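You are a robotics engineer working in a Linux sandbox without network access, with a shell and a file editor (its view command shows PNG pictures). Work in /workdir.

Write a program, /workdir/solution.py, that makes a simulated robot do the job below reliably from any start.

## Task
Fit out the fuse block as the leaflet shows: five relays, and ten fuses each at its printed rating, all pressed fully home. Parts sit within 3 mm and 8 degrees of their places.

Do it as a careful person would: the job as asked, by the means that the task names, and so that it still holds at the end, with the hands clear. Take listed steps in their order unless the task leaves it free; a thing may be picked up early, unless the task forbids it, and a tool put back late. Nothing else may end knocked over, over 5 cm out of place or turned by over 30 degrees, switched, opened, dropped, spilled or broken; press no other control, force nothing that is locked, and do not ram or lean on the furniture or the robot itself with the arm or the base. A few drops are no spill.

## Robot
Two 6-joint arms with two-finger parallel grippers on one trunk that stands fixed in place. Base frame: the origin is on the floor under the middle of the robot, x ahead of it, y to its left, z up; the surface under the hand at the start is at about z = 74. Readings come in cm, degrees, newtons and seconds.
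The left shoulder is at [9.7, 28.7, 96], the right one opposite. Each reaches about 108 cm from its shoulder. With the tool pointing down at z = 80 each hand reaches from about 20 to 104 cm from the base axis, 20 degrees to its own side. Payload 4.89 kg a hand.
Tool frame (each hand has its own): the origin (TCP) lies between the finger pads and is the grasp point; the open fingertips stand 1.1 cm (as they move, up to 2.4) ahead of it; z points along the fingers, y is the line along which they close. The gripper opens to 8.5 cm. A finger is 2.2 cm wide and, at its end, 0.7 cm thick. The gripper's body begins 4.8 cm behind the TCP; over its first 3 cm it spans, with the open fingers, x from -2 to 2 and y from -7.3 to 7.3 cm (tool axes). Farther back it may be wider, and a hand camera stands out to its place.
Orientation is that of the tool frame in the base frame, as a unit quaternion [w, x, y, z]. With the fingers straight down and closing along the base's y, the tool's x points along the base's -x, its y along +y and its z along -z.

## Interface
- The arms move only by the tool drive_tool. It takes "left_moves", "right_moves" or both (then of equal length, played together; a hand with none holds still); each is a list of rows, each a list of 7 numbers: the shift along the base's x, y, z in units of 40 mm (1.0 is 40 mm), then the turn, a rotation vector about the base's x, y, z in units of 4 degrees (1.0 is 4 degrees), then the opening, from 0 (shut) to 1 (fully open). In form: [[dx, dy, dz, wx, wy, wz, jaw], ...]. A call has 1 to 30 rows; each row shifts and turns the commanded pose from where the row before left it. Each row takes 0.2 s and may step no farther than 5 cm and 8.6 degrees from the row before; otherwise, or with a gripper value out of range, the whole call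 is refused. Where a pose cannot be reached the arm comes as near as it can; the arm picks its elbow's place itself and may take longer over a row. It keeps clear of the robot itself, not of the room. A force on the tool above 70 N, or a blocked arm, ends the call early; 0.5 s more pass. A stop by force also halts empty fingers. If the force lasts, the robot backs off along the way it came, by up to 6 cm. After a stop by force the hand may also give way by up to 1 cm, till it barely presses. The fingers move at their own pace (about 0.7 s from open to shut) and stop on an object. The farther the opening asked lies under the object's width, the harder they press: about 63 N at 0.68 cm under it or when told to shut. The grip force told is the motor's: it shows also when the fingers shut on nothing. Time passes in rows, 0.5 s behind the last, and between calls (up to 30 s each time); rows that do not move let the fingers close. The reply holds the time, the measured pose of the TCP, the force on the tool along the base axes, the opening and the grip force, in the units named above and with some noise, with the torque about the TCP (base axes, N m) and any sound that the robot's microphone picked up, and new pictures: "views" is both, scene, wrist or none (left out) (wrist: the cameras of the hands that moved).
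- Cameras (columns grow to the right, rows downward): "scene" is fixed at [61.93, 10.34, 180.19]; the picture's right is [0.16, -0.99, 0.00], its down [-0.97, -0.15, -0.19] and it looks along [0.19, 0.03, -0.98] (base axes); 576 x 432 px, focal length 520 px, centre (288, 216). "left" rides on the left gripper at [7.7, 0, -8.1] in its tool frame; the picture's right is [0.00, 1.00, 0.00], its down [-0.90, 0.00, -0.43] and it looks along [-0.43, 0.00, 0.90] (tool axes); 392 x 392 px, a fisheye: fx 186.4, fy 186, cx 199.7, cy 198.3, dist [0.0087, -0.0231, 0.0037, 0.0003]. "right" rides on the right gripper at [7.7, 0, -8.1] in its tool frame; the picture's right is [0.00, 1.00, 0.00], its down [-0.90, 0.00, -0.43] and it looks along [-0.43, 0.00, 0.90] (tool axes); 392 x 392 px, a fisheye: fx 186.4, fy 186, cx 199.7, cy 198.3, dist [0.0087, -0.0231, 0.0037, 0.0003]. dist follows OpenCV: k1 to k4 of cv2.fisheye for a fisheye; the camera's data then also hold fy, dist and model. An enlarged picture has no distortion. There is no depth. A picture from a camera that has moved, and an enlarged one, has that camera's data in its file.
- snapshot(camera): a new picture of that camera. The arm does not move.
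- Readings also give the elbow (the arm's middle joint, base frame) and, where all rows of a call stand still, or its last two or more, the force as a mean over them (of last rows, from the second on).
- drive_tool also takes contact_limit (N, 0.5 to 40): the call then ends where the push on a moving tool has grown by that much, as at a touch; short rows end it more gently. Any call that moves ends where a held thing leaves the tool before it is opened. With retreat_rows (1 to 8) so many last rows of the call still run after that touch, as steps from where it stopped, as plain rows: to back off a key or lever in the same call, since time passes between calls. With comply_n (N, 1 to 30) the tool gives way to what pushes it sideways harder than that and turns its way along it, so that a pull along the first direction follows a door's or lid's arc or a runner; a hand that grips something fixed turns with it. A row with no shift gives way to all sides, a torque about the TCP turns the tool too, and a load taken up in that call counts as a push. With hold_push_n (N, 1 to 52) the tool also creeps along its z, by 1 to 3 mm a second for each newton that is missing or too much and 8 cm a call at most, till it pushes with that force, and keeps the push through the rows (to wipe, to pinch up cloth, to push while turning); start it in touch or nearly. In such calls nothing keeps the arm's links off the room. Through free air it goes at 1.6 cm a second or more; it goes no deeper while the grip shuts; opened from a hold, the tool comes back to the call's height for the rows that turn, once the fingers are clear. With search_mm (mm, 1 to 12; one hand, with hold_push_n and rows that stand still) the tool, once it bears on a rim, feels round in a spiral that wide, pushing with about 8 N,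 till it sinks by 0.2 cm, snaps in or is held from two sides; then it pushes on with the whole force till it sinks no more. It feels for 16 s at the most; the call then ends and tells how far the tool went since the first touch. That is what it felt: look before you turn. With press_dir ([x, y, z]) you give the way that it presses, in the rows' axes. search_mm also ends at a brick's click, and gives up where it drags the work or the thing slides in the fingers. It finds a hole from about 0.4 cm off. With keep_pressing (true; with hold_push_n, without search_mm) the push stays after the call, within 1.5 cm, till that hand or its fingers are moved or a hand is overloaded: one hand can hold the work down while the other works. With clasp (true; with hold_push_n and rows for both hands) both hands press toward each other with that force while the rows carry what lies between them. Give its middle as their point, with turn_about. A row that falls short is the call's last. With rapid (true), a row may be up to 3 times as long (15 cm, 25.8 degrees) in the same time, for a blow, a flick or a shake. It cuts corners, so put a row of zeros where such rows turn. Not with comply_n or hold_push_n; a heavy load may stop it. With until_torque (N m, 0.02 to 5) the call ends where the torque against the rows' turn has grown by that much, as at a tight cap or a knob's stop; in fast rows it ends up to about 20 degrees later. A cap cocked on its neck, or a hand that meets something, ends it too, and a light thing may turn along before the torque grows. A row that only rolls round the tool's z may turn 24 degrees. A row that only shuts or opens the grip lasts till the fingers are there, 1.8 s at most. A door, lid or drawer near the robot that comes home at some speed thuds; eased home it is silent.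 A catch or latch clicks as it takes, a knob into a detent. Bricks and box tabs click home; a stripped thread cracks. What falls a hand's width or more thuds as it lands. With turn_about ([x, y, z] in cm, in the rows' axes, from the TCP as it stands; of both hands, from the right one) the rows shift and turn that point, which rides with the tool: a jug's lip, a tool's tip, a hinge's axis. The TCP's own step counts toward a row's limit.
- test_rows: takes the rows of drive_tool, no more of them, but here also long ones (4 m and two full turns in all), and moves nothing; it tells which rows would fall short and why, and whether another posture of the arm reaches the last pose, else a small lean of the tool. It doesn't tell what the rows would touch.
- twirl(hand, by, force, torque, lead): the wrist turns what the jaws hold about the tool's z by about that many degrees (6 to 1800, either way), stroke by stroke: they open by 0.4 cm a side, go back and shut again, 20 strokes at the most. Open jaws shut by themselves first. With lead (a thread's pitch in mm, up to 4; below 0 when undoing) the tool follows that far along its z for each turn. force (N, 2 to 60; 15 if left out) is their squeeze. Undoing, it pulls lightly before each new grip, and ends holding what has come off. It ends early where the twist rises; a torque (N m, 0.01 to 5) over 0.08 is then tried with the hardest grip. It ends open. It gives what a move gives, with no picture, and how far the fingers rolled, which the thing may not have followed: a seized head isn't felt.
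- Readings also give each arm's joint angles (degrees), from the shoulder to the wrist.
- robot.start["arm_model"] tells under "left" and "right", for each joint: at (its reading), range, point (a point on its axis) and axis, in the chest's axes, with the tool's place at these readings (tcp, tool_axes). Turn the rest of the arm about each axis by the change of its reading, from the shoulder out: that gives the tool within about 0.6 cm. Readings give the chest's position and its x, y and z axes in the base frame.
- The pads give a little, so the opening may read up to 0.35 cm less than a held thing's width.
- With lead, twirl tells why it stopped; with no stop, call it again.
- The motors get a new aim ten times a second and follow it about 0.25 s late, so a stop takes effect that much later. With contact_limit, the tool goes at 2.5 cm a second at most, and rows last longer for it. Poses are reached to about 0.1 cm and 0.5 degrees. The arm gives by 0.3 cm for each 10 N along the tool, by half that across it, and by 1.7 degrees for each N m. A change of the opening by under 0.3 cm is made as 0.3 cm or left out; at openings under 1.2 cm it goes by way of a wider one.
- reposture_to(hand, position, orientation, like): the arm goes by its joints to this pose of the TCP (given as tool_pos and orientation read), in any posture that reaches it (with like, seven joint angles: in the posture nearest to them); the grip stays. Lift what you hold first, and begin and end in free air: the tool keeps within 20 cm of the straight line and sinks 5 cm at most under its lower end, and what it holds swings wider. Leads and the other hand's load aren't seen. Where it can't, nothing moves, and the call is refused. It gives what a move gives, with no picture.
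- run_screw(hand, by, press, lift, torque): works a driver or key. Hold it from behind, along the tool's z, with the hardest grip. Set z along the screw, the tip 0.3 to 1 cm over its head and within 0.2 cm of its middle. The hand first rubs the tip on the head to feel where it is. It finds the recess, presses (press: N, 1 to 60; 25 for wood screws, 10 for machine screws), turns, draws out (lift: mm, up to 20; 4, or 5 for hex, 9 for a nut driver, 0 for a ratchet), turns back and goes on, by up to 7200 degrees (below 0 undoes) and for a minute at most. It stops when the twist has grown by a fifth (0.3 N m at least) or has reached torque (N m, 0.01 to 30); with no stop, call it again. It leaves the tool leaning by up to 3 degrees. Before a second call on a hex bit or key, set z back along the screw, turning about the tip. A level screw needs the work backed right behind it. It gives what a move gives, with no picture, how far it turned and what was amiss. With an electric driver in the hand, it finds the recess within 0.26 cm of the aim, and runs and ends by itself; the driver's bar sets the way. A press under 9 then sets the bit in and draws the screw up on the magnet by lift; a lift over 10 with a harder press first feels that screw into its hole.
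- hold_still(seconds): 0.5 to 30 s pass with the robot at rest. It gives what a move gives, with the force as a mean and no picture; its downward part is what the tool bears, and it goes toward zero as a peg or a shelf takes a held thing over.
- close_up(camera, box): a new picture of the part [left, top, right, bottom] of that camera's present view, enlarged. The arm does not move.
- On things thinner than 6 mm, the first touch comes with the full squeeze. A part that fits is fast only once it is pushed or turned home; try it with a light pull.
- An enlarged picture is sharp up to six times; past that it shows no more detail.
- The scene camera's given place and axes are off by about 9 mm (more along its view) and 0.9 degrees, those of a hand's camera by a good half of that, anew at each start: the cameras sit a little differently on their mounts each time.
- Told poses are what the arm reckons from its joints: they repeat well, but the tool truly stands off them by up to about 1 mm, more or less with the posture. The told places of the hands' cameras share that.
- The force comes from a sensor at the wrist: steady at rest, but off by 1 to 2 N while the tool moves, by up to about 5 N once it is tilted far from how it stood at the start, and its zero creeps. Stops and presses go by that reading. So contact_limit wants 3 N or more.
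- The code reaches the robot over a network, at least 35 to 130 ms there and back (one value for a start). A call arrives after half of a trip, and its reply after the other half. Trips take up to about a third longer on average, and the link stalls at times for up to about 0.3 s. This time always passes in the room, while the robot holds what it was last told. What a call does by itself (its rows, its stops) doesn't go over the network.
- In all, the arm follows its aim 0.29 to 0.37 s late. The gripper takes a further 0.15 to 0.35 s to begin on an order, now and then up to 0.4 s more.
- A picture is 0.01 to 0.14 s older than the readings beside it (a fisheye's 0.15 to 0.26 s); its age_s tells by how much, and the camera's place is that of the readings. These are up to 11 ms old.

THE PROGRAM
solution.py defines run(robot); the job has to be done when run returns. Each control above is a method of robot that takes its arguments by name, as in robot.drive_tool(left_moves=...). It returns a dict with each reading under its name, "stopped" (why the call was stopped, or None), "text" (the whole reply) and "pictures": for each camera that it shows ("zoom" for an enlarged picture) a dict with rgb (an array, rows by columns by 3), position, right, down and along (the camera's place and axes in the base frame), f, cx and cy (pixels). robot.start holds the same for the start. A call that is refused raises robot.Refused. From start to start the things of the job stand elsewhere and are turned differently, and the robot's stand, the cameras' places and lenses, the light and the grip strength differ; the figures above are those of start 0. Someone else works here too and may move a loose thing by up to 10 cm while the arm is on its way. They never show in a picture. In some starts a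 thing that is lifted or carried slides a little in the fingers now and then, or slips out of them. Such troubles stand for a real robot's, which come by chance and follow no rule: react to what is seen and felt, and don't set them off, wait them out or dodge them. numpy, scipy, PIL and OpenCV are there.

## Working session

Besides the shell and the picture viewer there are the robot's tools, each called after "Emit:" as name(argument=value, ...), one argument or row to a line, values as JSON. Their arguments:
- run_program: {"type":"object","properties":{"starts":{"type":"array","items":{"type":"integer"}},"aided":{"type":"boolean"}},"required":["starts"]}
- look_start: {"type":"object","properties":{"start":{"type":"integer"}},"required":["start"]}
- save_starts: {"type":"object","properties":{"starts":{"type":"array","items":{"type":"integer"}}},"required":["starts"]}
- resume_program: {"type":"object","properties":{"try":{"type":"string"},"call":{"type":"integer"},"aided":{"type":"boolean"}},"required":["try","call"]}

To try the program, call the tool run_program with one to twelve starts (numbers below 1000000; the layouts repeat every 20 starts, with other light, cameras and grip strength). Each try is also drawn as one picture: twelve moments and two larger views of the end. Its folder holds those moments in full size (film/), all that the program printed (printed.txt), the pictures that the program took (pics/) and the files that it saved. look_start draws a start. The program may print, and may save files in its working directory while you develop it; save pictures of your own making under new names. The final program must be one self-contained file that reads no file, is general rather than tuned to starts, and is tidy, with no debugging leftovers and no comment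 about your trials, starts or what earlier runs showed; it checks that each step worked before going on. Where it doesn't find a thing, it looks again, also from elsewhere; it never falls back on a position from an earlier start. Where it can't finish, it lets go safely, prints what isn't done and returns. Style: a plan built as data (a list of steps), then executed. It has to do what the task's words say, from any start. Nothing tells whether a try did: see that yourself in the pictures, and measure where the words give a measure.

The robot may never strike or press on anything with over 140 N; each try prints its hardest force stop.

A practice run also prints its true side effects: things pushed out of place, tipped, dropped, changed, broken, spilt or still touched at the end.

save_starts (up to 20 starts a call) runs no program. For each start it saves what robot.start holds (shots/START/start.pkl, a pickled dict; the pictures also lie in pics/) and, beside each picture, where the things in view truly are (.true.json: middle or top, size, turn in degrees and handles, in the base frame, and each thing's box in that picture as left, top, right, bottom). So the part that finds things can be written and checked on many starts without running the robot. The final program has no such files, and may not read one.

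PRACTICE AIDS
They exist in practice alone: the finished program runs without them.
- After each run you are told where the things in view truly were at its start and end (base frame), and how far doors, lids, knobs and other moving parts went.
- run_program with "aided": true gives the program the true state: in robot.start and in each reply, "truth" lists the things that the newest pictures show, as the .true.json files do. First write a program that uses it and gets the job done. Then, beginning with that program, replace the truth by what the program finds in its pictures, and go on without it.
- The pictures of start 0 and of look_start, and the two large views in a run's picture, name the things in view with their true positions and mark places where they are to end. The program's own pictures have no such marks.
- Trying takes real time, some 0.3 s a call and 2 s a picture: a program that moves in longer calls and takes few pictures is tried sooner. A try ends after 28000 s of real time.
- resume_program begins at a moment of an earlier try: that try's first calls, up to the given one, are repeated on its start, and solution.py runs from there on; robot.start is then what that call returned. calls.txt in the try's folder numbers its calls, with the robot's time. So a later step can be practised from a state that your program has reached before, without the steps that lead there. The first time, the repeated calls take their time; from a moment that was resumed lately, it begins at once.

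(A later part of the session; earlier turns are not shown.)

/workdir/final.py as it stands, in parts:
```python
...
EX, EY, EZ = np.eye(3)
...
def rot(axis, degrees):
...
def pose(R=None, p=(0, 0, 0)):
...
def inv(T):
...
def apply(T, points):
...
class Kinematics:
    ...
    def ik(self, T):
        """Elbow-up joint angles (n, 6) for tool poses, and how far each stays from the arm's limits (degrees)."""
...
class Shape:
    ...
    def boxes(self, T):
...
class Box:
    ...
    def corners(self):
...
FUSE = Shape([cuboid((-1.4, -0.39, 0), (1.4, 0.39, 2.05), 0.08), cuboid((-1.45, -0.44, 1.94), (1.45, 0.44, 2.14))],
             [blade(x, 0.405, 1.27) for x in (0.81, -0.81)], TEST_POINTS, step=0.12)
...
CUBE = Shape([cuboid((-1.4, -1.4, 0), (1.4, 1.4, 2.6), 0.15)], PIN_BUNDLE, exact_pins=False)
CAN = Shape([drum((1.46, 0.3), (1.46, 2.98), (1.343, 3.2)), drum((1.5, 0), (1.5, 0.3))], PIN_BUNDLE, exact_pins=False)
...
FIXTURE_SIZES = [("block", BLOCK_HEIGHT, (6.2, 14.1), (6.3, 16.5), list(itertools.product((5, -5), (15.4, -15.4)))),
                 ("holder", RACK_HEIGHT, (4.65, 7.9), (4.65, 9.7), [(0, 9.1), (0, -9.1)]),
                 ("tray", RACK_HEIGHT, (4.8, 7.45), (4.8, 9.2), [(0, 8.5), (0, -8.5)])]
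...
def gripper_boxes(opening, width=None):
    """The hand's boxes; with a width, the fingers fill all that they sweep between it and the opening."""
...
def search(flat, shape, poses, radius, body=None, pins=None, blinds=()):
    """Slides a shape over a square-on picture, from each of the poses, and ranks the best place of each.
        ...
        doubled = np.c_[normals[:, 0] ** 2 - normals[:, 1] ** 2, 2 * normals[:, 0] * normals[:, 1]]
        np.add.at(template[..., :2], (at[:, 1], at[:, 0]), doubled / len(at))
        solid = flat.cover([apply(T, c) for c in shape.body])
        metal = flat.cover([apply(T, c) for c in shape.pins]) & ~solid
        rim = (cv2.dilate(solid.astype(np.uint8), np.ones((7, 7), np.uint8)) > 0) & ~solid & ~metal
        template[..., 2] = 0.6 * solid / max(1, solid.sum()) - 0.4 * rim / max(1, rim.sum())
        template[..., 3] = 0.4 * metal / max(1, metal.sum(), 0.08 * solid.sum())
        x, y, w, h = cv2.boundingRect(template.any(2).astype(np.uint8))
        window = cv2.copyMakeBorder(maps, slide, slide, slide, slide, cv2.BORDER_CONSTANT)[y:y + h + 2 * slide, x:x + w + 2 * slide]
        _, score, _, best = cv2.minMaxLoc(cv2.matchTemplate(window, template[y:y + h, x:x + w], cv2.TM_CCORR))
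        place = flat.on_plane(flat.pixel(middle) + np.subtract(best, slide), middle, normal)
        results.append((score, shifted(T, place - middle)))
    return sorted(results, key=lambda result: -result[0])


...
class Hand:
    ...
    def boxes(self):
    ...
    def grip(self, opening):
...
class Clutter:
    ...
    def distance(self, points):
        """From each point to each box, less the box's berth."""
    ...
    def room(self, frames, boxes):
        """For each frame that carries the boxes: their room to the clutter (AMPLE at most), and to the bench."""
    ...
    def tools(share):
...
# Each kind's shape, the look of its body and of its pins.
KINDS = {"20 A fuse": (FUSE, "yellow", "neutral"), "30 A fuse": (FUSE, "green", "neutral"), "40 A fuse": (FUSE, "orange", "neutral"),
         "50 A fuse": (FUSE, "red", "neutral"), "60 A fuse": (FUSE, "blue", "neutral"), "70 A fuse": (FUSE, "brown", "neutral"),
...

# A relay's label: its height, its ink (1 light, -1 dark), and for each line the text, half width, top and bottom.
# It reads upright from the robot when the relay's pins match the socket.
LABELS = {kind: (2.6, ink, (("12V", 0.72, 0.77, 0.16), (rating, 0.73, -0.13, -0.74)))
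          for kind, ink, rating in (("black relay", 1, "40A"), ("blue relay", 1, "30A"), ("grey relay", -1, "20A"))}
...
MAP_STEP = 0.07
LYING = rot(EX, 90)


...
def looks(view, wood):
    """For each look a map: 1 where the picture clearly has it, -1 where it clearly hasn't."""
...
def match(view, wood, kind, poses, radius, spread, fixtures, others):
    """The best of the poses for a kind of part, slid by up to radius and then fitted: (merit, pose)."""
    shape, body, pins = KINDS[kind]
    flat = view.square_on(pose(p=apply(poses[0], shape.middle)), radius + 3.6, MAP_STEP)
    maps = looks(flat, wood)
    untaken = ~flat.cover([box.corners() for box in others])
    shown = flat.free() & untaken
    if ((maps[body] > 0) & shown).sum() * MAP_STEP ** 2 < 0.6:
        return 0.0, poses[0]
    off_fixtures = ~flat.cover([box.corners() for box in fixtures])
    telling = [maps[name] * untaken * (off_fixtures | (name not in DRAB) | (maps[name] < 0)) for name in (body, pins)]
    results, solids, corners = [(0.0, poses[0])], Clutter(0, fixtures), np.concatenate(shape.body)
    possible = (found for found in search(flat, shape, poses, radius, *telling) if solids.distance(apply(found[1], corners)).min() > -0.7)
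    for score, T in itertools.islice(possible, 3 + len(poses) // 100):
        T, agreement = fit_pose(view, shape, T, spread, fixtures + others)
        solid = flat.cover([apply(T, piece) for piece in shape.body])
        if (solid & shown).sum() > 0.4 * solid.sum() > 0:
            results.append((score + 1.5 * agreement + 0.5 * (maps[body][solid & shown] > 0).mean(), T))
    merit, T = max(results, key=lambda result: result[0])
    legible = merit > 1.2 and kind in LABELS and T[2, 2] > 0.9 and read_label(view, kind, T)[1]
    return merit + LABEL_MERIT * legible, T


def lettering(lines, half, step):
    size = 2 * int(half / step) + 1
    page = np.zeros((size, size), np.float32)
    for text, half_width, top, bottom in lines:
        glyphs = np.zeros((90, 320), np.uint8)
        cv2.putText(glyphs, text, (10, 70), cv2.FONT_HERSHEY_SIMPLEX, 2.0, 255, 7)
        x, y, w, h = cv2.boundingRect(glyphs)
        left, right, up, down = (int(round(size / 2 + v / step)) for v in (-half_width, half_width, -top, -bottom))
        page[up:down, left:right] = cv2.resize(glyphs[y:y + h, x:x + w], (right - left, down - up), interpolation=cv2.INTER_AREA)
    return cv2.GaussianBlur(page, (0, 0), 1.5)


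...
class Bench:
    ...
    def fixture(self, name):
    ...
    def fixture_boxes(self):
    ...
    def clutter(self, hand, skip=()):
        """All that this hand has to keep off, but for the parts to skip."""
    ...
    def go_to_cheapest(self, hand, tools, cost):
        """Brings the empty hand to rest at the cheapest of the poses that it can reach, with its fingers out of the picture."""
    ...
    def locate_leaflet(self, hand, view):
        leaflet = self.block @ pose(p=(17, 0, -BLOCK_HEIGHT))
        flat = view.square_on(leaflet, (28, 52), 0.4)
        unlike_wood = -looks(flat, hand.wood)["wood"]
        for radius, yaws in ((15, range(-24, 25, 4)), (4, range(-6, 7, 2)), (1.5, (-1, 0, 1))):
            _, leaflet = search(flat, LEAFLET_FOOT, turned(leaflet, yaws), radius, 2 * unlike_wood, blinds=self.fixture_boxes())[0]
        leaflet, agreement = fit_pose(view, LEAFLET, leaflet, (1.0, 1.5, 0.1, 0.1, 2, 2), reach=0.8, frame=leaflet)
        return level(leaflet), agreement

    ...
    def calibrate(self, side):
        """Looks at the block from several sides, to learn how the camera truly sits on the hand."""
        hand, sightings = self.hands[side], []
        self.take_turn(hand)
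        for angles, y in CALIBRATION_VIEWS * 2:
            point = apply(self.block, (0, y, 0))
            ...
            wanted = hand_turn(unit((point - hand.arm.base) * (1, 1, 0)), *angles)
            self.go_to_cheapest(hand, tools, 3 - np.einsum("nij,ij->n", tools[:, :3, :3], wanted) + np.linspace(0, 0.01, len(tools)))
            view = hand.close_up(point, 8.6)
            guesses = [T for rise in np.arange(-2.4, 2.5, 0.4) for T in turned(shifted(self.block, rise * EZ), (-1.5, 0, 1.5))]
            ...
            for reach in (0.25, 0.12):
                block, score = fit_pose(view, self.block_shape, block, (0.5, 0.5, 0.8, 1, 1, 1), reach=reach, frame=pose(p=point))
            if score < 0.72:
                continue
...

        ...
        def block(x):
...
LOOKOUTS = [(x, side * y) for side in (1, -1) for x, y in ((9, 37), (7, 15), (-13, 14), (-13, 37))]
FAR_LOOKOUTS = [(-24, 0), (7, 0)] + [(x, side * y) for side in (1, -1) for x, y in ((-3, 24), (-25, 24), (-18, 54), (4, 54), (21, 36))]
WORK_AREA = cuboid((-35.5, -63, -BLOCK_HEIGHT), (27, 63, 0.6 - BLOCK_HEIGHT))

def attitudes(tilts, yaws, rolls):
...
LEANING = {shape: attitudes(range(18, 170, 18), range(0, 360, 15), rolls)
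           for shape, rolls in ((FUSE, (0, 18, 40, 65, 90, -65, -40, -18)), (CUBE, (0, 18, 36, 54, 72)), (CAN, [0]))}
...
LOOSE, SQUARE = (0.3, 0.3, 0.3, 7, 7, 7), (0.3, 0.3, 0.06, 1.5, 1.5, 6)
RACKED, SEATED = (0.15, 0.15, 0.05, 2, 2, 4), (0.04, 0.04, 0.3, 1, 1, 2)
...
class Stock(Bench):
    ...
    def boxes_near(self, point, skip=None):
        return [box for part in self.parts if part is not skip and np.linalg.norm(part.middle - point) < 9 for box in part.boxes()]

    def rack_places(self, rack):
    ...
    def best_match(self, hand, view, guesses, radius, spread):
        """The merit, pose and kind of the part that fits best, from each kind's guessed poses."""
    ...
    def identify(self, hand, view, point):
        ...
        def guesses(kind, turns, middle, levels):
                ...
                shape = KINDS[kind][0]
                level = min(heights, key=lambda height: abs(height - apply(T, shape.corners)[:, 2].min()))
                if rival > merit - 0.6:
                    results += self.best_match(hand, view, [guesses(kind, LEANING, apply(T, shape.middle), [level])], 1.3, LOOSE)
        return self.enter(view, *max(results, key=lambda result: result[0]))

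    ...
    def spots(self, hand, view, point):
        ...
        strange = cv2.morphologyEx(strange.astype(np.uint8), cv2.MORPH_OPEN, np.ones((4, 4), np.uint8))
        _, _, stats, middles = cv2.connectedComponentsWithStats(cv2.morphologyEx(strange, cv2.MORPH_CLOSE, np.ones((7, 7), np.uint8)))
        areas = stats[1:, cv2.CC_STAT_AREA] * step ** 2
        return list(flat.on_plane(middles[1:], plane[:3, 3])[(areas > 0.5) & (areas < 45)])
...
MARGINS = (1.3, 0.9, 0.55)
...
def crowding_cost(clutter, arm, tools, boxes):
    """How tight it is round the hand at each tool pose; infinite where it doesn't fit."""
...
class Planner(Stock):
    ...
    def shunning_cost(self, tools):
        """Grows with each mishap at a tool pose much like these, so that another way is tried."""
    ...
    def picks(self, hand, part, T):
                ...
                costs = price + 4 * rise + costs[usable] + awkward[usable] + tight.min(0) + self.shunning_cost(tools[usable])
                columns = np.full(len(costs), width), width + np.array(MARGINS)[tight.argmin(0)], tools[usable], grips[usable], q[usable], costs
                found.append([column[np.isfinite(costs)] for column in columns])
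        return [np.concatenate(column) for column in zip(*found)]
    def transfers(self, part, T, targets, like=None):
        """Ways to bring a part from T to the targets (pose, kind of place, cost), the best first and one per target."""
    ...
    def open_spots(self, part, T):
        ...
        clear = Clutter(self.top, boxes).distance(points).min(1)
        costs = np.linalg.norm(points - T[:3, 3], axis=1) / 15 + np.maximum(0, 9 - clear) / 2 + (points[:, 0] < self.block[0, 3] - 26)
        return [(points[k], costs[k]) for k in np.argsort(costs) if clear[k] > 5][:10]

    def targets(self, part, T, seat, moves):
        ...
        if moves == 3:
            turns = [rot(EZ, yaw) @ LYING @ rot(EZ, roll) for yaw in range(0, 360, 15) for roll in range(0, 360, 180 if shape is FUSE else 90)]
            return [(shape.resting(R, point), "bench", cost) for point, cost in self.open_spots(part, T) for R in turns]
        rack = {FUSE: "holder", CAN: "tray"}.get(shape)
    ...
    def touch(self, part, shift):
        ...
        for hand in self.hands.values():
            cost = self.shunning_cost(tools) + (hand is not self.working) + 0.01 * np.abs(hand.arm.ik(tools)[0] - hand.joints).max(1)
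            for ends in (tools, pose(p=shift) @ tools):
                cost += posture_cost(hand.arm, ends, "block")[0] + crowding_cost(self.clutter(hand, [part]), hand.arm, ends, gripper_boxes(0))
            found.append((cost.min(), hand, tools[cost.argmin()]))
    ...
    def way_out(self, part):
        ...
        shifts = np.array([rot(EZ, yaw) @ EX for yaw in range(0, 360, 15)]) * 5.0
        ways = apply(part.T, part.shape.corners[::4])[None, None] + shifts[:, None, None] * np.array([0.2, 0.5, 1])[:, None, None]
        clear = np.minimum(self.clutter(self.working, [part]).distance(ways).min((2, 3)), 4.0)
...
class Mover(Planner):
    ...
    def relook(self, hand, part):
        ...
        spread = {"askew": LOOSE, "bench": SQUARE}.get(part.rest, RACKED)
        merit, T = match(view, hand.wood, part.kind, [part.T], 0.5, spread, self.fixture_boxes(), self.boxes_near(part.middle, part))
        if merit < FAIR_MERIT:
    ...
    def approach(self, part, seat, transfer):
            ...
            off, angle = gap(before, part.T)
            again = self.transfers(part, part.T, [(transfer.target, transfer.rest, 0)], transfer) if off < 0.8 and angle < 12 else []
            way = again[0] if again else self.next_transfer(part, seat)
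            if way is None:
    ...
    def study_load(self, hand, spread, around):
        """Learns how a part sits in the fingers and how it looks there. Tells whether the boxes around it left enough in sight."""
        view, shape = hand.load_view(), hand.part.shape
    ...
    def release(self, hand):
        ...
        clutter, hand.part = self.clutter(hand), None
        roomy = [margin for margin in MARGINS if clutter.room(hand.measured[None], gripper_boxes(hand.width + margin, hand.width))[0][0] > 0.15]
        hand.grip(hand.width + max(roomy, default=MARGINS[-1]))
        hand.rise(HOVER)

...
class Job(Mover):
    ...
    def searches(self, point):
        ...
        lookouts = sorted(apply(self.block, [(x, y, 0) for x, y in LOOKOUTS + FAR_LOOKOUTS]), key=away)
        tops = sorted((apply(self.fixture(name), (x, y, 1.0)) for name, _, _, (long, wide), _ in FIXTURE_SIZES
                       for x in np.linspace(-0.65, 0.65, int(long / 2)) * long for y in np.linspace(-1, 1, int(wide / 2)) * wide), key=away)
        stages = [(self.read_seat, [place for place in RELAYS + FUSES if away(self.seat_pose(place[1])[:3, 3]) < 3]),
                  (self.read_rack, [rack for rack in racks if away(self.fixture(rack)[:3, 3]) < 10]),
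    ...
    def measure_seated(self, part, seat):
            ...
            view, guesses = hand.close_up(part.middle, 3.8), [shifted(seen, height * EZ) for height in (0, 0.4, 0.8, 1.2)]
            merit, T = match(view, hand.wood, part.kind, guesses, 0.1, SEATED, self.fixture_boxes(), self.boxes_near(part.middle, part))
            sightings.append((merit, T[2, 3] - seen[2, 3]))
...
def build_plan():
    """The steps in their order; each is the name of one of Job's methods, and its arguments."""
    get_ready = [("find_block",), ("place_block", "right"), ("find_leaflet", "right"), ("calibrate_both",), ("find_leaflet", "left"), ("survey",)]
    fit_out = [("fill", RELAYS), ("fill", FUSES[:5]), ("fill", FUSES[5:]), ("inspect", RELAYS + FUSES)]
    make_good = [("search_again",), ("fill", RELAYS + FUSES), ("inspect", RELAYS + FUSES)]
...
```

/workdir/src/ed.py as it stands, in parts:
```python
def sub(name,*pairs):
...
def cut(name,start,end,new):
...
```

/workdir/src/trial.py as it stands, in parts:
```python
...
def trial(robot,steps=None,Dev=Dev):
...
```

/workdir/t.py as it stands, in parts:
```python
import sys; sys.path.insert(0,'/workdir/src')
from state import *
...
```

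```bash
cd /workdir/src; cat > /tmp/e5.py <<'EOF'
import sys; sys.path.insert(0,'/workdir/src')
from ed import *
sub('vision.py',('''        window = cv2.copyMakeBorder(maps, slide, slide, slide, slide, cv2.BORDER_CONSTANT)[y:y + h + 2 * slide, x:x + w + 2 * slide]
''','''        padded = cv2.copyMakeBorder(maps, slide, slide, slide, slide, cv2.BORDER_CONSTANT)
        window = padded[y:y + h + 2 * slide, x:x + w + 2 * slide]
'''))
cut('parts.py','KINDS = {','\n\n# A relay\'s label','''FUSE_COLOURS = {20: "yellow", 30: "green", 40: "orange", 50: "red", 60: "blue", 70: "brown", 100: "purple"}
KINDS = {**{f"{amperes} A fuse": (FUSE, colour, "neutral") for amperes, colour in FUSE_COLOURS.items()},
         **{f"{colour} relay": (CUBE, colour, "brass") for colour in ("black", "blue", "grey")},
         "flasher": (CAN, "tin", "brass")}''')
sub('parts.py',
('''    possible = (found for found in search(flat, shape, poses, radius, *telling) if solids.distance(apply(found[1], corners)).min() > -0.7)
''','''    found = search(flat, shape, poses, radius, *telling)
    possible = ((score, T) for score, T in found if solids.distance(apply(T, corners)).min() > -0.7)
'''),
('''        page[up:down, left:right] = cv2.resize(glyphs[y:y + h, x:x + w], (right - left, down - up), interpolation=cv2.INTER_AREA)
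''','''        size_there = right - left, down - up
        page[up:down, left:right] = cv2.resize(glyphs[y:y + h, x:x + w], size_there, interpolation=cv2.INTER_AREA)
'''))
sub('bench.py',
('''        unlike_wood = -looks(flat, hand.wood)["wood"]
''','''        unlike_wood, blinds = -2 * looks(flat, hand.wood)["wood"], self.fixture_boxes()
'''),
('radius, 2 * unlike_wood, blinds=self.fixture_boxes())[0]','radius, unlike_wood, blinds=blinds)[0]'),
('''            self.go_to_cheapest(hand, tools, 3 - np.einsum("nij,ij->n", tools[:, :3, :3], wanted) + np.linspace(0, 0.01, len(tools)))
''','''            unlike = 3 - np.einsum("nij,ij->n", tools[:, :3, :3], wanted)
            self.go_to_cheapest(hand, tools, unlike + np.linspace(0, 0.01, len(tools)))
'''),
('(0.5, 0.5, 0.8, 1, 1, 1), reach=reach, frame=pose(p=point))','(0.5, 0.5, 0.8, 1, 1, 1), (), reach, pose(p=point))'))
sub('stock.py',
('''[(-24, 0), (7, 0)] + [(x, side * y) for side in (1, -1) for x, y in ((-3, 24)''','''[(-24, 0), (7, 0)] + [(x, side * y) for side in (1, -1)
                                     for x, y in ((-3, 24)'''),
('''        return [box for part in self.parts if part is not skip and np.linalg.norm(part.middle - point) < 9 for box in part.boxes()]
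''','''        near = [part for part in self.parts if part is not skip and np.linalg.norm(part.middle - point) < 9]
        return [box for part in near for box in part.boxes()]

    def rematch(self, hand, view, part, guesses, radius, spread):
        """The merit and pose with which a known part fits a picture."""
        others = self.boxes_near(part.middle, part)
        return match(view, hand.wood, part.kind, guesses, radius, spread, self.fixture_boxes(), others)
'''),
('''                level = min(heights,''','''                support = min(heights,'''),
('''                    results += self.best_match(hand, view, [guesses(kind, LEANING, apply(T, shape.middle), [level])], 1.3, LOOSE)
''','''                    leaning = guesses(kind, LEANING, apply(T, shape.middle), [support])
                    results += self.best_match(hand, view, [leaning], 1.3, LOOSE)
'''),
('''        _, _, stats, middles = cv2.connectedComponentsWithStats(cv2.morphologyEx(strange, cv2.MORPH_CLOSE, np.ones((7, 7), np.uint8)))
''','''        strange = cv2.morphologyEx(strange, cv2.MORPH_CLOSE, np.ones((7, 7), np.uint8))
        _, _, stats, middles = cv2.connectedComponentsWithStats(strange)
'''))
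sub('planner.py',
('''                columns = np.full(len(costs), width), width + np.array(MARGINS)[tight.argmin(0)], tools[usable], grips[usable], q[usable], costs
''','''                openings = width + np.array(MARGINS)[tight.argmin(0)]
                columns = np.full(len(costs), width), openings, tools[usable], grips[usable], q[usable], costs
'''),
('''        costs = np.linalg.norm(points - T[:3, 3], axis=1) / 15 + np.maximum(0, 9 - clear) / 2 + (points[:, 0] < self.block[0, 3] - 26)
''','''        near_edge = apply(inv(self.block), points)[:, 0] < -26
        costs = np.linalg.norm(points - T[:3, 3], axis=1) / 15 + np.maximum(0, 9 - clear) / 2 + near_edge
'''),
('''            turns = [rot(EZ, yaw) @ LYING @ rot(EZ, roll) for yaw in range(0, 360, 15) for roll in range(0, 360, 180 if shape is FUSE else 90)]
''','''            turns = attitudes([90], range(0, 360, 15), range(0, 360, 180 if shape is FUSE else 90))
'''),
('''            cost = self.shunning_cost(tools) + (hand is not self.working) + 0.01 * np.abs(hand.arm.ik(tools)[0] - hand.joints).max(1)
''','''            clutter, swing = self.clutter(hand, [part]), np.abs(hand.arm.ik(tools)[0] - hand.joints).max(1)
            cost = self.shunning_cost(tools) + (hand is not self.working) + 0.01 * swing
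'''),
('crowding_cost(self.clutter(hand, [part]), hand.arm, ends, gripper_boxes(0))','crowding_cost(clutter, hand.arm, ends, gripper_boxes(0))'),
('apply(part.T, part.shape.corners[::4])[None, None] + shifts','apply(part.T, part.shape.corners[::4]) + shifts'))
sub('parts.py',('LYING = rot(EX, 90)\n',''))
sub('moves.py',
('match(view, hand.wood, part.kind, [part.T], 0.5, spread, self.fixture_boxes(), self.boxes_near(part.middle, part))','self.rematch(hand, view, part, [part.T], 0.5, spread)'),
('''            again = self.transfers(part, part.T, [(transfer.target, transfer.rest, 0)], transfer) if off < 0.8 and angle < 12 else []
''','''            targets = [(transfer.target, transfer.rest, 0)] if off < 0.8 and angle < 12 else []
            again = self.transfers(part, part.T, targets, transfer)
'''),
('Learns how a part sits in the fingers and how it looks there. Tells whether the boxes around it left enough in sight.','Learns how a part sits in the fingers and how it looks there. Tells whether enough of it was in sight.'),
('''        roomy = [margin for margin in MARGINS if clutter.room(hand.measured[None], gripper_boxes(hand.width + margin, hand.width))[0][0] > 0.15]
        hand.grip(hand.width + max(roomy, default=MARGINS[-1]))
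''','''        openings = hand.width + np.array(MARGINS)
        roomy = [wide for wide in openings if clutter.room(hand.measured[None], gripper_boxes(wide, hand.width))[0][0] > 0.15]
        hand.grip(max(roomy, default=openings[-1]))
'''))
sub('job.py',
('''        tops = sorted((apply(self.fixture(name), (x, y, 1.0)) for name, _, _, (long, wide), _ in FIXTURE_SIZES
                       for x in np.linspace(-0.65, 0.65, int(long / 2)) * long for y in np.linspace(-1, 1, int(wide / 2)) * wide), key=away)
''','''        tops = sorted((apply(self.fixture(name), (x * deep, y * wide, 1.0)) for name, _, _, (deep, wide), _ in FIXTURE_SIZES
                       for x in np.linspace(-0.65, 0.65, int(deep / 2)) for y in np.linspace(-1, 1, int(wide / 2))), key=away)
'''),
('match(view, hand.wood, part.kind, guesses, 0.1, SEATED, self.fixture_boxes(), self.boxes_near(part.middle, part))','self.rematch(hand, view, part, guesses, 0.1, SEATED)'),
('''("calibrate_both",), ("find_leaflet", "left"), ("survey",)]''','''("calibrate_both",),
                 ("find_leaflet", "left"), ("survey",)]'''))
EOF
python /tmp/e5.py; cd ..; python build.py; python t.py | tail -3; cat > solution.py <<'EOF'
import sys; sys.path.insert(0,'/workdir/src')
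from trial import *
def run(robot): trial(robot)
EOF
cp solution.py dev_solution.py
```

```text
unused ['run'] twice ['LABELS', 'boxes']
2039 lines; 0 over 130; note 0
black relay bench bench straight True 20 top 8.5 minx -14.4 [1.9 6.9] 6.5 0.01
grey relay bench bench straight True 21 top 8.5 minx -20.2 [1.  6.9] 5.6 0.01
blue relay bench bench straight True 22 top 8.5 minx -24.8 [1.9 7. ] 5.9 0.02
```

Emit:
run_program(
  starts=[203,205,208,209,211,212,213,216,218,219],
)

```text
start 203: the program ran to its end; ended at 1464 s after 940 calls; force stops 0; side effects: none; picture: runs/015_start203/film.png
truly, at the start (base frame, cm): green fuse middle [84.0, 15.5, 76.2], turned -90.0 degrees; red fuse middle [65.3, 15.2, 74.4], turned 69.0 degrees; yellow fuse middle [89.5, 6.2, 74.4], turned 97.0 degrees; blue fuse middle [67.4, 4.1, 74.4], turned 95.0 degrees; orange fuse middle [84.0, 20.7, 76.2], turned -90.0 degrees; yellow fuse middle [79.0, 18.1, 76.2], turned -90.0 degrees; green fuse middle [79.0, 12.9, 76.2], turned -90.0 degrees; orange fuse middle [83.9, 4.1, 74.6], turned -99.0 degrees; blue fuse middle [99.5, 1.4, 74.4], turned -115.0 degrees; red fuse middle [84.0, 18.1, 76.2], turned -90.0 degrees; black relay middle [84.0, -44.2, 76.5], turned -90.0 degrees; blue relay middle [61.1, -37.3, 75.4], turned -91.0 degrees; round flasher relay middle [82.2, -32.9, 75.5], turned -19.0 degrees; grey relay middle [66.5, -30.5, 75.4], turned -14.0 degrees; black relay middle [70.2, -41.9, 75.4], turned -130.0 degrees; purple fuse middle [79.0, 20.7, 76.2], turned -90.0 degrees
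truly, at the end (base frame, cm): green fuse middle [79.3, -18.9, 78.9], turned -90.0 degrees; red fuse middle [79.3, -26.7, 78.8], turned 90.0 degrees; yellow fuse middle [79.3, -16.3, 78.9], turned 90.0 degrees; blue fuse middle [79.3, -11.1, 78.9], turned 90.0 degrees; orange fuse middle [79.3, -13.7, 78.9], turned -90.0 degrees; yellow fuse middle [79.3, -8.5, 78.8], turned -90.0 degrees; green fuse middle [79.3, -3.3, 78.9], turned -90.0 degrees; orange fuse middle [79.3, -21.5, 78.8], turned -90.0 degrees; blue fuse middle [79.3, -24.1, 78.9], turned -90.0 degrees; red fuse middle [79.3, -5.9, 78.9], turned -90.0 degrees; black relay middle [84.9, -4.6, 79.2], turned -90.0 degrees; blue relay middle [84.9, -9.8, 79.2], turned -90.0 degrees; round flasher relay middle [84.9, -15.0, 79.5], turned -91.0 degrees; grey relay middle [84.9, -20.2, 79.2], turned -90.0 degrees; black relay middle [84.9, -25.4, 79.2], turned -90.0 degrees
Trying anew: the right hand was stopped on its way (stopped in row 8 (right hand): the held thing left the tool; the commanded pose is now the measured one)
Trying anew: the fingers didn't close on the 60 A fuse
All five relays and ten fuses are home.
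940 calls 1380 s real 15 seated 2 troubles

start 205: the program ran to its end; ended at 1970 s after 1177 calls; force stops 0; side effects: none; picture: runs/015_start205/film.png
truly, at the start (base frame, cm): green fuse middle [86.4, 34.3, 74.4], turned 61.0 degrees; red fuse middle [64.0, 35.5, 76.2], turned -90.0 degrees; yellow fuse middle [70.3, 23.3, 74.5], turned -89.0 degrees; blue fuse middle [60.2, 24.0, 74.5], turned -103.0 degrees; orange fuse middle [79.9, 35.7, 74.4], turned 90.0 degrees; yellow fuse middle [64.0, 38.1, 76.2], turned -90.0 degrees; green fuse middle [64.0, 32.9, 76.2], turned -90.0 degrees; orange fuse middle [78.0, 18.0, 74.4], turned 129.0 degrees; blue fuse middle [79.1, 29.5, 74.4], turned 15.0 degrees; red fuse middle [74.8, 38.3, 74.4], turned -71.0 degrees; black relay middle [84.8, -24.4, 75.4], turned 122.0 degrees; blue relay middle [45.2, -29.9, 75.4], turned -160.0 degrees; round flasher relay middle [70.3, -13.6, 75.5], turned -53.0 degrees; grey relay middle [47.6, -8.7, 75.4], turned 173.0 degrees; black relay middle [55.2, -22.7, 75.4], turned -131.0 degrees; purple fuse middle [64.0, 40.7, 76.2], turned -90.0 degrees
truly, at the end (base frame, cm): green fuse middle [64.3, 1.1, 78.9], turned 90.0 degrees; red fuse middle [64.3, 14.1, 78.8], turned -90.0 degrees; yellow fuse middle [64.3, 3.7, 78.9], turned -90.0 degrees; blue fuse middle [64.3, -4.1, 78.9], turned -90.0 degrees; orange fuse middle [64.3, 6.3, 78.9], turned 90.0 degrees; yellow fuse middle [64.3, 11.5, 79.0], turned -90.0 degrees; green fuse middle [64.3, 16.7, 78.9], turned -90.0 degrees; orange fuse middle [64.3, -1.5, 78.8], turned 90.0 degrees; blue fuse middle [64.3, 8.9, 78.9], turned -90.0 degrees; red fuse middle [64.3, -6.7, 78.9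], turned 90.0 degrees; black relay middle [69.9, -5.4, 79.2], turned -90.0 degrees; blue relay middle [69.9, 10.2, 79.2], turned -90.0 degrees; round flasher relay middle [69.9, 5.0, 79.5], turned -90.0 degrees; grey relay middle [69.9, -0.2, 79.2], turned -90.0 degrees; black relay middle [69.9, 15.4, 79.2], turned -90.0 degrees
Trying anew: the right hand was stopped on its way (stopped in row 7 (right hand): the held thing left the tool; the commanded pose is now the measured one)
Trying anew: the right hand was stopped on its way (stopped in row 19 (right hand): the held thing left the tool; the commanded pose is now the measured one)
Trying anew: the left hand was stopped on its way (stopped in row 12 (left hand): the held thing left the tool; the commanded pose is now the measured one)
All five relays and ten fuses are home.
1177 calls 1748 s real 15 seated 3 troubles

start 208: the program ran to its end; ended at 1577 s after 981 calls; force stops 0; side effects: none; picture: runs/015_start208/film.png
truly, at the start (base frame, cm): green fuse middle [64.0, 30.5, 76.2], turned -90.0 degrees; red fuse middle [59.0, 30.5, 76.2], turned -90.0 degrees; yellow fuse middle [60.6, 17.7, 74.6], turned 103.0 degrees; blue fuse middle [59.0, 25.3, 76.2], turned -90.0 degrees; orange fuse middle [65.1, 42.5, 74.4], turned 167.0 degrees; yellow fuse middle [59.0, 33.1, 76.2], turned -90.0 degrees; green fuse middle [59.0, 27.9, 76.2], turned -90.0 degrees; orange fuse middle [78.3, 20.2, 74.4], turned 87.0 degrees; blue fuse middle [64.0, 27.9, 76.2], turned -90.0 degrees; red fuse middle [80.5, 31.7, 74.4], turned 14.0 degrees; black relay middle [71.8, -20.0, 75.4], turned 86.0 degrees; blue relay middle [46.2, -32.5, 75.4], turned -67.0 degrees; round flasher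 relay middle [65.5, -18.7, 75.5], turned -67.0 degrees; grey relay middle [53.8, -20.4, 75.4], turned -49.0 degrees; black relay middle [59.0, -29.2, 76.5], turned -90.0 degrees; purple fuse middle [59.0, 35.7, 76.2], turned -90.0 degrees
truly, at the end (base frame, cm): green fuse middle [59.3, -3.9, 78.9], turned -90.0 degrees; red fuse middle [59.3, -11.7, 78.9], turned -90.0 degrees; yellow fuse middle [59.3, -1.3, 78.9], turned 90.0 degrees; blue fuse middle [59.3, 3.9, 78.9], turned -90.0 degrees; orange fuse middle [59.3, 1.3, 78.9], turned 90.0 degrees; yellow fuse middle [59.3, 6.5, 78.9], turned -90.0 degrees; green fuse middle [59.3, 11.7, 78.8], turned -90.0 degrees; orange fuse middle [59.3, -6.5, 78.9], turned 90.0 degrees; blue fuse middle [59.3, -9.1, 78.9], turned -90.0 degrees; red fuse middle [59.3, 9.1, 78.9], turned 90.0 degrees; black relay middle [64.9, -10.4, 79.2], turned -90.0 degrees; blue relay middle [64.9, 5.2, 79.2], turned -90.0 degrees; round flasher relay middle [64.9, 0.0, 79.5], turned -91.0 degrees; grey relay middle [64.9, -5.2, 79.2], turned -90.0 degrees; black relay middle [64.9, 10.4, 79.2], turned -90.0 degrees
Trying anew: the right hand was stopped on its way (stopped in row 11 (right hand): the held thing left the tool; the commanded pose is now the measured one)
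Trying anew: the 20 A fuse is no longer where it was
Trying anew: the left hand was stopped on its way (stopped in row 6 (left hand): the held thing left the tool; the commanded pose is now the measured one)
All five relays and ten fuses are home.
981 calls 1523 s real 15 seated 3 troubles

start 209: the program ran to its end; ended at 1436 s after 876 calls; force stops 0; side effects: none; picture: runs/015_start209/film.png
truly, at the start (base frame, cm): green fuse middle [80.4, 16.7, 74.4], turned 147.0 degrees; red fuse middle [69.0, 25.5, 76.2], turned -90.0 degrees; yellow fuse middle [82.8, -2.8, 74.4], turned 130.0 degrees; blue fuse middle [69.0, 20.3, 76.2], turned -90.0 degrees; orange fuse middle [81.4, 36.0, 74.4], turned -145.0 degrees; yellow fuse middle [69.0, 28.1, 76.2], turned -90.0 degrees; green fuse middle [69.0, 22.9, 76.2], turned -90.0 degrees; orange fuse middle [85.0, 6.1, 74.4], turned 169.0 degrees; blue fuse middle [74.0, 22.9, 76.2], turned -90.0 degrees; red fuse middle [74.0, 28.1, 76.2], turned -90.0 degrees; black relay middle [74.0, -34.2, 76.5], turned -90.0 degrees; blue relay middle [58.3, -31.3, 75.4], turned -67.0 degrees; round flasher relay middle [81.3, -23.6, 75.5], turned 52.0 degrees; grey relay middle [71.1, -21.6, 75.7], turned -98.0 degrees; black relay middle [69.0, -34.2, 76.5], turned -90.0 degrees; purple fuse middle [69.0, 30.7, 76.2], turned -90.0 degrees
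truly, at the end (base frame, cm): green fuse middle [69.3, -8.9, 78.8], turned 90.0 degrees; red fuse middle [69.3, 4.1, 78.9], turned -90.0 degrees; yellow fuse middle [69.3, -6.3, 78.9], turned 90.0 degrees; blue fuse middle [69.3, -14.1, 78.8], turned -90.0 degrees; orange fuse middle [69.3, -11.5, 78.9], turned 90.0 degrees; yellow fuse middle [69.3, 1.5, 78.8], turned -90.0 degrees; green fuse middle [69.3, 6.7, 78.9], turned -90.0 degrees; orange fuse middle [69.3, -3.7, 79.0], turned 90.0 degrees; blue fuse middle [69.3, -1.1, 78.8], turned -90.0 degrees; red fuse middle [69.3, -16.7, 78.8], turned -90.0 degrees; black relay middle [74.9, 5.4, 79.2], turned -90.0 degrees; blue relay middle [74.9, 0.2, 79.2], turned -90.0 degrees; round flasher relay middle [74.9, -5.0, 79.5], turned -90.0 degrees; grey relay middle [74.9, -10.2, 79.2], turned -90.0 degrees; black relay middle [74.9, -15.4, 79.2], turned -90.0 degrees
Trying anew: the flasher has slid far in the fingers
All five relays and ten fuses are home.
876 calls 1301 s real 15 seated 1 troubles

start 211: the program ran to its end; ended at 1356 s after 861 calls; force stops 1, the hardest at 70 N; side effects: none; picture: runs/015_start211/film.png
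truly, at the start (base frame, cm): green fuse middle [74.0, 15.5, 76.2], turned -90.0 degrees; red fuse middle [62.5, 11.8, 74.4], turned 78.0 degrees; yellow fuse middle [92.6, 4.7, 74.4], turned 130.0 degrees; blue fuse middle [69.0, 10.3, 76.2], turned -90.0 degrees; orange fuse middle [75.3, 24.8, 74.6], turned 78.0 degrees; yellow fuse middle [69.2, 25.7, 74.5], turned 116.0 degrees; green fuse middle [69.0, 12.9, 76.2], turned -90.0 degrees; orange fuse middle [74.0, 10.3, 76.2], turned -90.0 degrees; blue fuse middle [74.0, 12.9, 76.2], turned -90.0 degrees; red fuse middle [83.4, 21.2, 74.4], turned 115.0 degrees; black relay middle [81.5, -53.2, 75.4], turned -40.0 degrees; blue relay middle [62.3, -44.0, 75.4], turned 51.0 degrees; round flasher relay middle [79.7, -37.4, 75.5], turned 11.0 degrees; grey relay middle [69.0, -39.2, 76.5], turned -90.0 degrees; black relay middle [69.0, -44.2, 76.5], turned -90.0 degrees; purple fuse middle [69.0, 20.7, 76.2], turned -90.0 degrees
truly, at the end (base frame, cm): green fuse middle [69.3, -3.3, 78.8], turned -90.0 degrees; red fuse middle [69.3, -5.9, 78.8], turned -90.0 degrees; yellow fuse middle [69.3, -8.5, 78.9], turned 90.0 degrees; blue fuse middle [69.3, -11.1, 78.8], turned -90.0 degrees; orange fuse middle [69.3, -21.5, 78.8], turned -90.0 degrees; yellow fuse middle [69.3, -16.3, 78.9], turned 90.0 degrees; green fuse middle [69.3, -18.9, 78.8], turned -90.0 degrees; orange fuse middle [69.3, -13.7, 78.9], turned -90.0 degrees; blue fuse middle [69.3, -24.1, 78.9], turned -90.0 degrees; red fuse middle [69.3, -26.7, 78.9], turned 90.0 degrees; black relay middle [74.9, -25.4, 79.2], turned -90.0 degrees; blue relay middle [74.9, -9.8, 79.2], turned -90.0 degrees; round flasher relay middle [74.9,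 -15.0, 79.5], turned -91.0 degrees; grey relay middle [74.9, -20.2, 79.2], turned -90.0 degrees; black relay middle [74.9, -4.6, 79.2], turned -90.0 degrees
All five relays and ten fuses are home.
861 calls 1266 s real 15 seated 0 troubles

start 212: the program ran to its end; ended at 1471 s after 952 calls; force stops 0; side effects: none; picture: runs/015_start212/film.png
truly, at the start (base frame, cm): green fuse middle [84.0, 20.5, 76.2], turned -90.0 degrees; red fuse middle [79.0, 20.5, 76.2], turned -90.0 degrees; yellow fuse middle [83.6, 8.0, 74.6], turned 90.0 degrees; blue fuse middle [79.0, 15.3, 76.2], turned -90.0 degrees; orange fuse middle [97.4, 24.6, 74.4], turned 40.0 degrees; yellow fuse middle [68.5, 23.1, 74.4], turned 160.0 degrees; green fuse middle [71.6, 4.3, 74.4], turned 27.0 degrees; orange fuse middle [88.9, 6.3, 74.6], turned 1.0 degrees; blue fuse middle [99.3, 13.3, 74.4], turned 130.0 degrees; red fuse middle [90.8, 24.8, 74.4], turned 105.0 degrees; black relay middle [84.0, -39.2, 76.5], turned -90.0 degrees; blue relay middle [62.9, -40.9, 75.4], turned 17.0 degrees; round flasher relay middle [82.3, -28.8, 75.5], turned -83.0 degrees; grey relay middle [70.7, -33.3, 75.4], turned 113.0 degrees; black relay middle [79.0, -39.2, 76.5], turned -90.0 degrees; purple fuse middle [79.0, 25.7, 76.2], turned -90.0 degrees
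truly, at the end (base frame, cm): green fuse middle [79.3, 1.7, 78.8], turned -90.0 degrees; red fuse middle [79.3, -0.9, 78.9], turned -90.0 degrees; yellow fuse middle [79.3, -11.3, 78.8], turned 90.0 degrees; blue fuse middle [79.3, -6.1, 78.9], turned -90.0 degrees; orange fuse middle [79.3, -8.7, 78.9], turned 90.0 degrees; yellow fuse middle [79.3, -3.5, 78.9], turned 90.0 degrees; green fuse middle [79.3, -13.9, 78.9], turned 90.0 degrees; orange fuse middle [79.3, -16.5, 78.8], turned -90.0 degrees; blue fuse middle [79.3, -19.1, 78.9], turned -90.0 degrees; red fuse middle [79.3, -21.7, 78.8], turned 90.0 degrees; black relay middle [84.9, 0.4, 79.2], turned -90.0 degrees; blue relay middle [84.9, -4.8, 79.2], turned -90.0 degrees; round flasher relay middle [84.9, -10.0, 79.5], turned -89.0 degrees; grey relay middle [84.9, -15.2, 79.2], turned -90.0 degrees; black relay middle [84.9, -20.4, 79.2], turned -90.0 degrees
Trying anew: the right hand was stopped on its way (stopped in row 14 (right hand): the held thing left the tool; the commanded pose is now the measured one)
All five relays and ten fuses are home.
952 calls 1362 s real 15 seated 1 troubles

start 213: the program ran to its end; ended at 1597 s after 990 calls; force stops 0; side effects: none; picture: runs/015_start213/film.png
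truly, at the start (base frame, cm): green fuse middle [102.4, 18.4, 74.4], turned 44.0 degrees; red fuse middle [84.0, 20.5, 76.2], turned -90.0 degrees; yellow fuse middle [88.7, 6.4, 74.7], turned 90.0 degrees; blue fuse middle [71.5, -4.6, 74.4], turned -172.0 degrees; orange fuse middle [107.3, 24.6, 74.4], turned 90.0 degrees; yellow fuse middle [84.0, 23.1, 76.2], turned -90.0 degrees; green fuse middle [84.0, 17.9, 76.2], turned -90.0 degrees; orange fuse middle [96.9, 5.0, 74.4], turned -178.0 degrees; blue fuse middle [92.9, 16.2, 74.4], turned 180.0 degrees; red fuse middle [98.4, 12.5, 74.4], turned 167.0 degrees; black relay middle [97.3, -41.9, 75.4], turned -116.0 degrees; blue relay middle [84.0, -44.2, 76.5], turned -90.0 degrees; round flasher relay middle [99.1, -30.5, 75.5], turned -75.0 degrees; grey relay middle [79.1, -29.9, 75.4], turned -141.0 degrees; black relay middle [84.0, -39.2, 76.5], turned -90.0 degrees; purple fuse middle [84.0, 25.7, 76.2], turned -90.0 degrees
truly, at the end (base frame, cm): green fuse middle [84.3, -13.9, 78.8], turned 90.0 degrees; red fuse middle [84.3, -0.9, 78.8], turned -90.0 degrees; yellow fuse middle [84.3, -11.3, 78.8], turned -90.0 degrees; blue fuse middle [84.3, -6.1, 78.8], turned -90.0 degrees; orange fuse middle [84.3, -16.5, 78.8], turned 90.0 degrees; yellow fuse middle [84.3, -3.5, 78.9], turned -90.0 degrees; green fuse middle [84.3, 1.7, 78.9], turned -90.0 degrees; orange fuse middle [84.3, -8.7, 78.8], turned -90.0 degrees; blue fuse middle [84.3, -19.1, 78.9], turned -90.0 degrees; red fuse middle [84.3, -21.7, 78.8], turned -90.0 degrees; black relay middle [89.9, -20.4, 79.2], turned -90.0 degrees; blue relay middle [89.9, -4.8, 79.2], turned -90.0 degrees; round flasher relay middle [89.9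, -10.0, 79.5], turned -90.0 degrees; grey relay middle [89.9, -15.2, 79.2], turned -90.0 degrees; black relay middle [89.9, 0.4, 79.2], turned -90.0 degrees
All five relays and ten fuses are home.
990 calls 1491 s real 15 seated 0 troubles

start 216: the program ran to its end; ended at 1518 s after 943 calls; force stops 0; side effects: none; picture: runs/015_start216/film.png
truly, at the start (base frame, cm): green fuse middle [82.6, 27.0, 74.4], turned -146.0 degrees; red fuse middle [56.6, 27.2, 74.4], turned -173.0 degrees; yellow fuse middle [74.7, 15.3, 74.4], turned -105.0 degrees; blue fuse middle [45.2, 12.8, 74.4], turned -61.0 degrees; orange fuse middle [78.2, 41.7, 74.4], turned 63.0 degrees; yellow fuse middle [45.1, 33.5, 74.4], turned 140.0 degrees; green fuse middle [64.0, 22.9, 76.2], turned -90.0 degrees; orange fuse middle [69.0, 20.3, 76.2], turned -90.0 degrees; blue fuse middle [69.0, 22.9, 76.2], turned -90.0 degrees; red fuse middle [81.3, 34.5, 74.4], turned -18.0 degrees; black relay middle [69.0, -34.2, 76.5], turned -90.0 degrees; blue relay middle [77.2, -35.2, 75.4], turned 141.0 degrees; round flasher relay middle [69.0, -29.2, 76.8], turned -90.0 degrees; grey relay middle [63.4, -22.9, 75.5], turned -90.0 degrees; black relay middle [54.2, -39.7, 75.4], turned -109.0 degrees; purple fuse middle [64.0, 30.7, 76.2], turned -90.0 degrees
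truly, at the end (base frame, cm): green fuse middle [64.3, -8.9, 78.9], turned 90.0 degrees; red fuse middle [64.3, -16.7, 78.9], turned -90.0 degrees; yellow fuse middle [64.3, -6.3, 78.9], turned -90.0 degrees; blue fuse middle [64.3, -14.1, 78.9], turned -90.0 degrees; orange fuse middle [64.3, -11.5, 78.8], turned 90.0 degrees; yellow fuse middle [64.3, 1.5, 78.9], turned 90.0 degrees; green fuse middle [64.3, 6.7, 78.9], turned -90.0 degrees; orange fuse middle [64.3, -3.7, 78.9], turned -90.0 degrees; blue fuse middle [64.3, -1.1, 78.9], turned -90.0 degrees; red fuse middle [64.3, 4.1, 78.9], turned 90.0 degrees; black relay middle [69.9, 5.4, 79.2], turned -90.0 degrees; blue relay middle [69.9, 0.2, 79.2], turned -90.0 degrees; round flasher relay middle [69.9, -5.0, 79.5], turned -91.0 degrees; grey relay middle [69.9, -10.2, 79.2], turned -90.0 degrees; black relay middle [69.9, -15.4, 79.2], turned -90.0 degrees
Trying anew: the left hand was stopped on its way (stopped in row 14 (left hand): the held thing left the tool; the commanded pose is now the measured one)
All five relays and ten fuses are home.
943 calls 1386 s real 15 seated 1 troubles

start 218: the program ran to its end; ended at 1614 s after 988 calls; force stops 0; side effects: none; picture: runs/015_start218/film.png
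truly, at the start (base frame, cm): green fuse middle [73.0, 28.8, 74.4], turned -177.0 degrees; red fuse middle [64.0, 30.5, 76.2], turned -90.0 degrees; yellow fuse middle [76.4, 15.2, 74.4], turned 114.0 degrees; blue fuse middle [64.0, 25.3, 76.2], turned -90.0 degrees; orange fuse middle [78.9, 34.5, 74.4], turned -154.0 degrees; yellow fuse middle [58.8, 37.1, 74.4], turned 66.0 degrees; green fuse middle [48.2, 15.3, 74.4], turned 90.0 degrees; orange fuse middle [68.0, 19.0, 74.6], turned -90.0 degrees; blue fuse middle [76.1, 23.3, 74.4], turned -9.0 degrees; red fuse middle [69.0, 33.1, 76.2], turned -90.0 degrees; black relay middle [81.6, -29.8, 75.4], turned -157.0 degrees; blue relay middle [64.0, -34.2, 76.5], turned -90.0 degrees; round flasher relay middle [78.0, -15.4, 75.5], turned 169.0 degrees; grey relay middle [52.1, -23.7, 75.4], turned -174.0 degrees; black relay middle [57.5, -35.4, 75.4], turned -1.0 degrees; purple fuse middle [64.0, 35.7, 76.2], turned -90.0 degrees
truly, at the end (base frame, cm): green fuse middle [64.3, -3.9, 78.9], turned 90.0 degrees; red fuse middle [64.3, 9.1, 78.9], turned -90.0 degrees; yellow fuse middle [64.4, -1.3, 78.9], turned 90.0 degrees; blue fuse middle [64.3, 3.9, 78.9], turned -90.0 degrees; orange fuse middle [64.3, 1.3, 78.9], turned -90.0 degrees; yellow fuse middle [64.3, 6.5, 78.9], turned 90.0 degrees; green fuse middle [64.3, 11.7, 78.9], turned 90.0 degrees; orange fuse middle [64.3, -6.5, 78.8], turned 90.0 degrees; blue fuse middle [64.3, -9.1, 78.8], turned 90.0 degrees; red fuse middle [64.3, -11.7, 78.8], turned -90.0 degrees; black relay middle [69.9, -10.4, 79.2], turned -90.0 degrees; blue relay middle [69.9, 5.2, 79.2], turned -90.0 degrees; round flasher relay middle [69.9, 0.0, 79.5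], turned -89.0 degrees; grey relay middle [69.9, -5.2, 79.2], turned -90.0 degrees; black relay middle [69.9, 10.4, 79.2], turned -90.0 degrees
All five relays and ten fuses are home.
988 calls 1463 s real 15 seated 0 troubles

start 219: the program ran to its end; ended at 1596 s after 991 calls; force stops 0; side effects: none; picture: runs/015_start219/film.png
truly, at the start (base frame, cm): green fuse middle [93.5, 40.2, 74.4], turned -109.0 degrees; red fuse middle [74.0, 35.5, 76.2], turned -90.0 degrees; yellow fuse middle [83.1, 25.1, 74.4], turned 158.0 degrees; blue fuse middle [74.0, 30.3, 76.2], turned -90.0 degrees; orange fuse middle [83.5, 46.8, 74.4], turned -75.0 degrees; yellow fuse middle [76.6, 45.7, 74.5], turned 139.0 degrees; green fuse middle [74.0, 32.9, 76.2], turned -90.0 degrees; orange fuse middle [91.1, 32.7, 74.4], turned -178.0 degrees; blue fuse middle [84.2, 35.8, 74.4], turned 26.0 degrees; red fuse middle [83.7, 41.8, 74.4], turned 83.0 degrees; black relay middle [87.0, -19.6, 75.4], turned 165.0 degrees; blue relay middle [70.8, -36.8, 75.4], turned 79.0 degrees; round flasher relay middle [80.5, -13.4, 75.5], turned 85.0 degrees; grey relay middle [74.0, -19.2, 76.5], turned -90.0 degrees; black relay middle [74.0, -24.2, 76.5], turned -90.0 degrees; purple fuse middle [74.0, 40.7, 76.2], turned -90.0 degrees
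truly, at the end (base frame, cm): green fuse middle [74.3, 1.1, 78.9], turned -90.0 degrees; red fuse middle [74.3, 14.1, 78.8], turned -90.0 degrees; yellow fuse middle [74.3, 11.5, 78.8], turned 90.0 degrees; blue fuse middle [74.3, 8.9, 78.9], turned -90.0 degrees; orange fuse middle [74.3, 6.3, 78.9], turned -90.0 degrees; yellow fuse middle [74.3, 3.7, 79.0], turned 90.0 degrees; green fuse middle [74.3, 16.7, 78.9], turned -90.0 degrees; orange fuse middle [74.3, -1.5, 78.9], turned 90.0 degrees; blue fuse middle [74.3, -4.1, 78.8], turned 90.0 degrees; red fuse middle [74.3, -6.7, 78.8], turned 90.0 degrees; black relay middle [79.9, -5.4, 79.2], turned -90.0 degrees; blue relay middle [79.9, 10.2, 79.2], turned -90.0 degrees; round flasher relay middle [79.9, 5.0, 79.5], turned -91.0 degrees; grey relay middle [79.9, -0.2, 79.2], turned -90.0 degrees; black relay middle [79.9, 15.4, 79.2], turned -90.0 degrees
All five relays and ten fuses are home.
991 calls 1447 s real 15 seated 0 troubles
```

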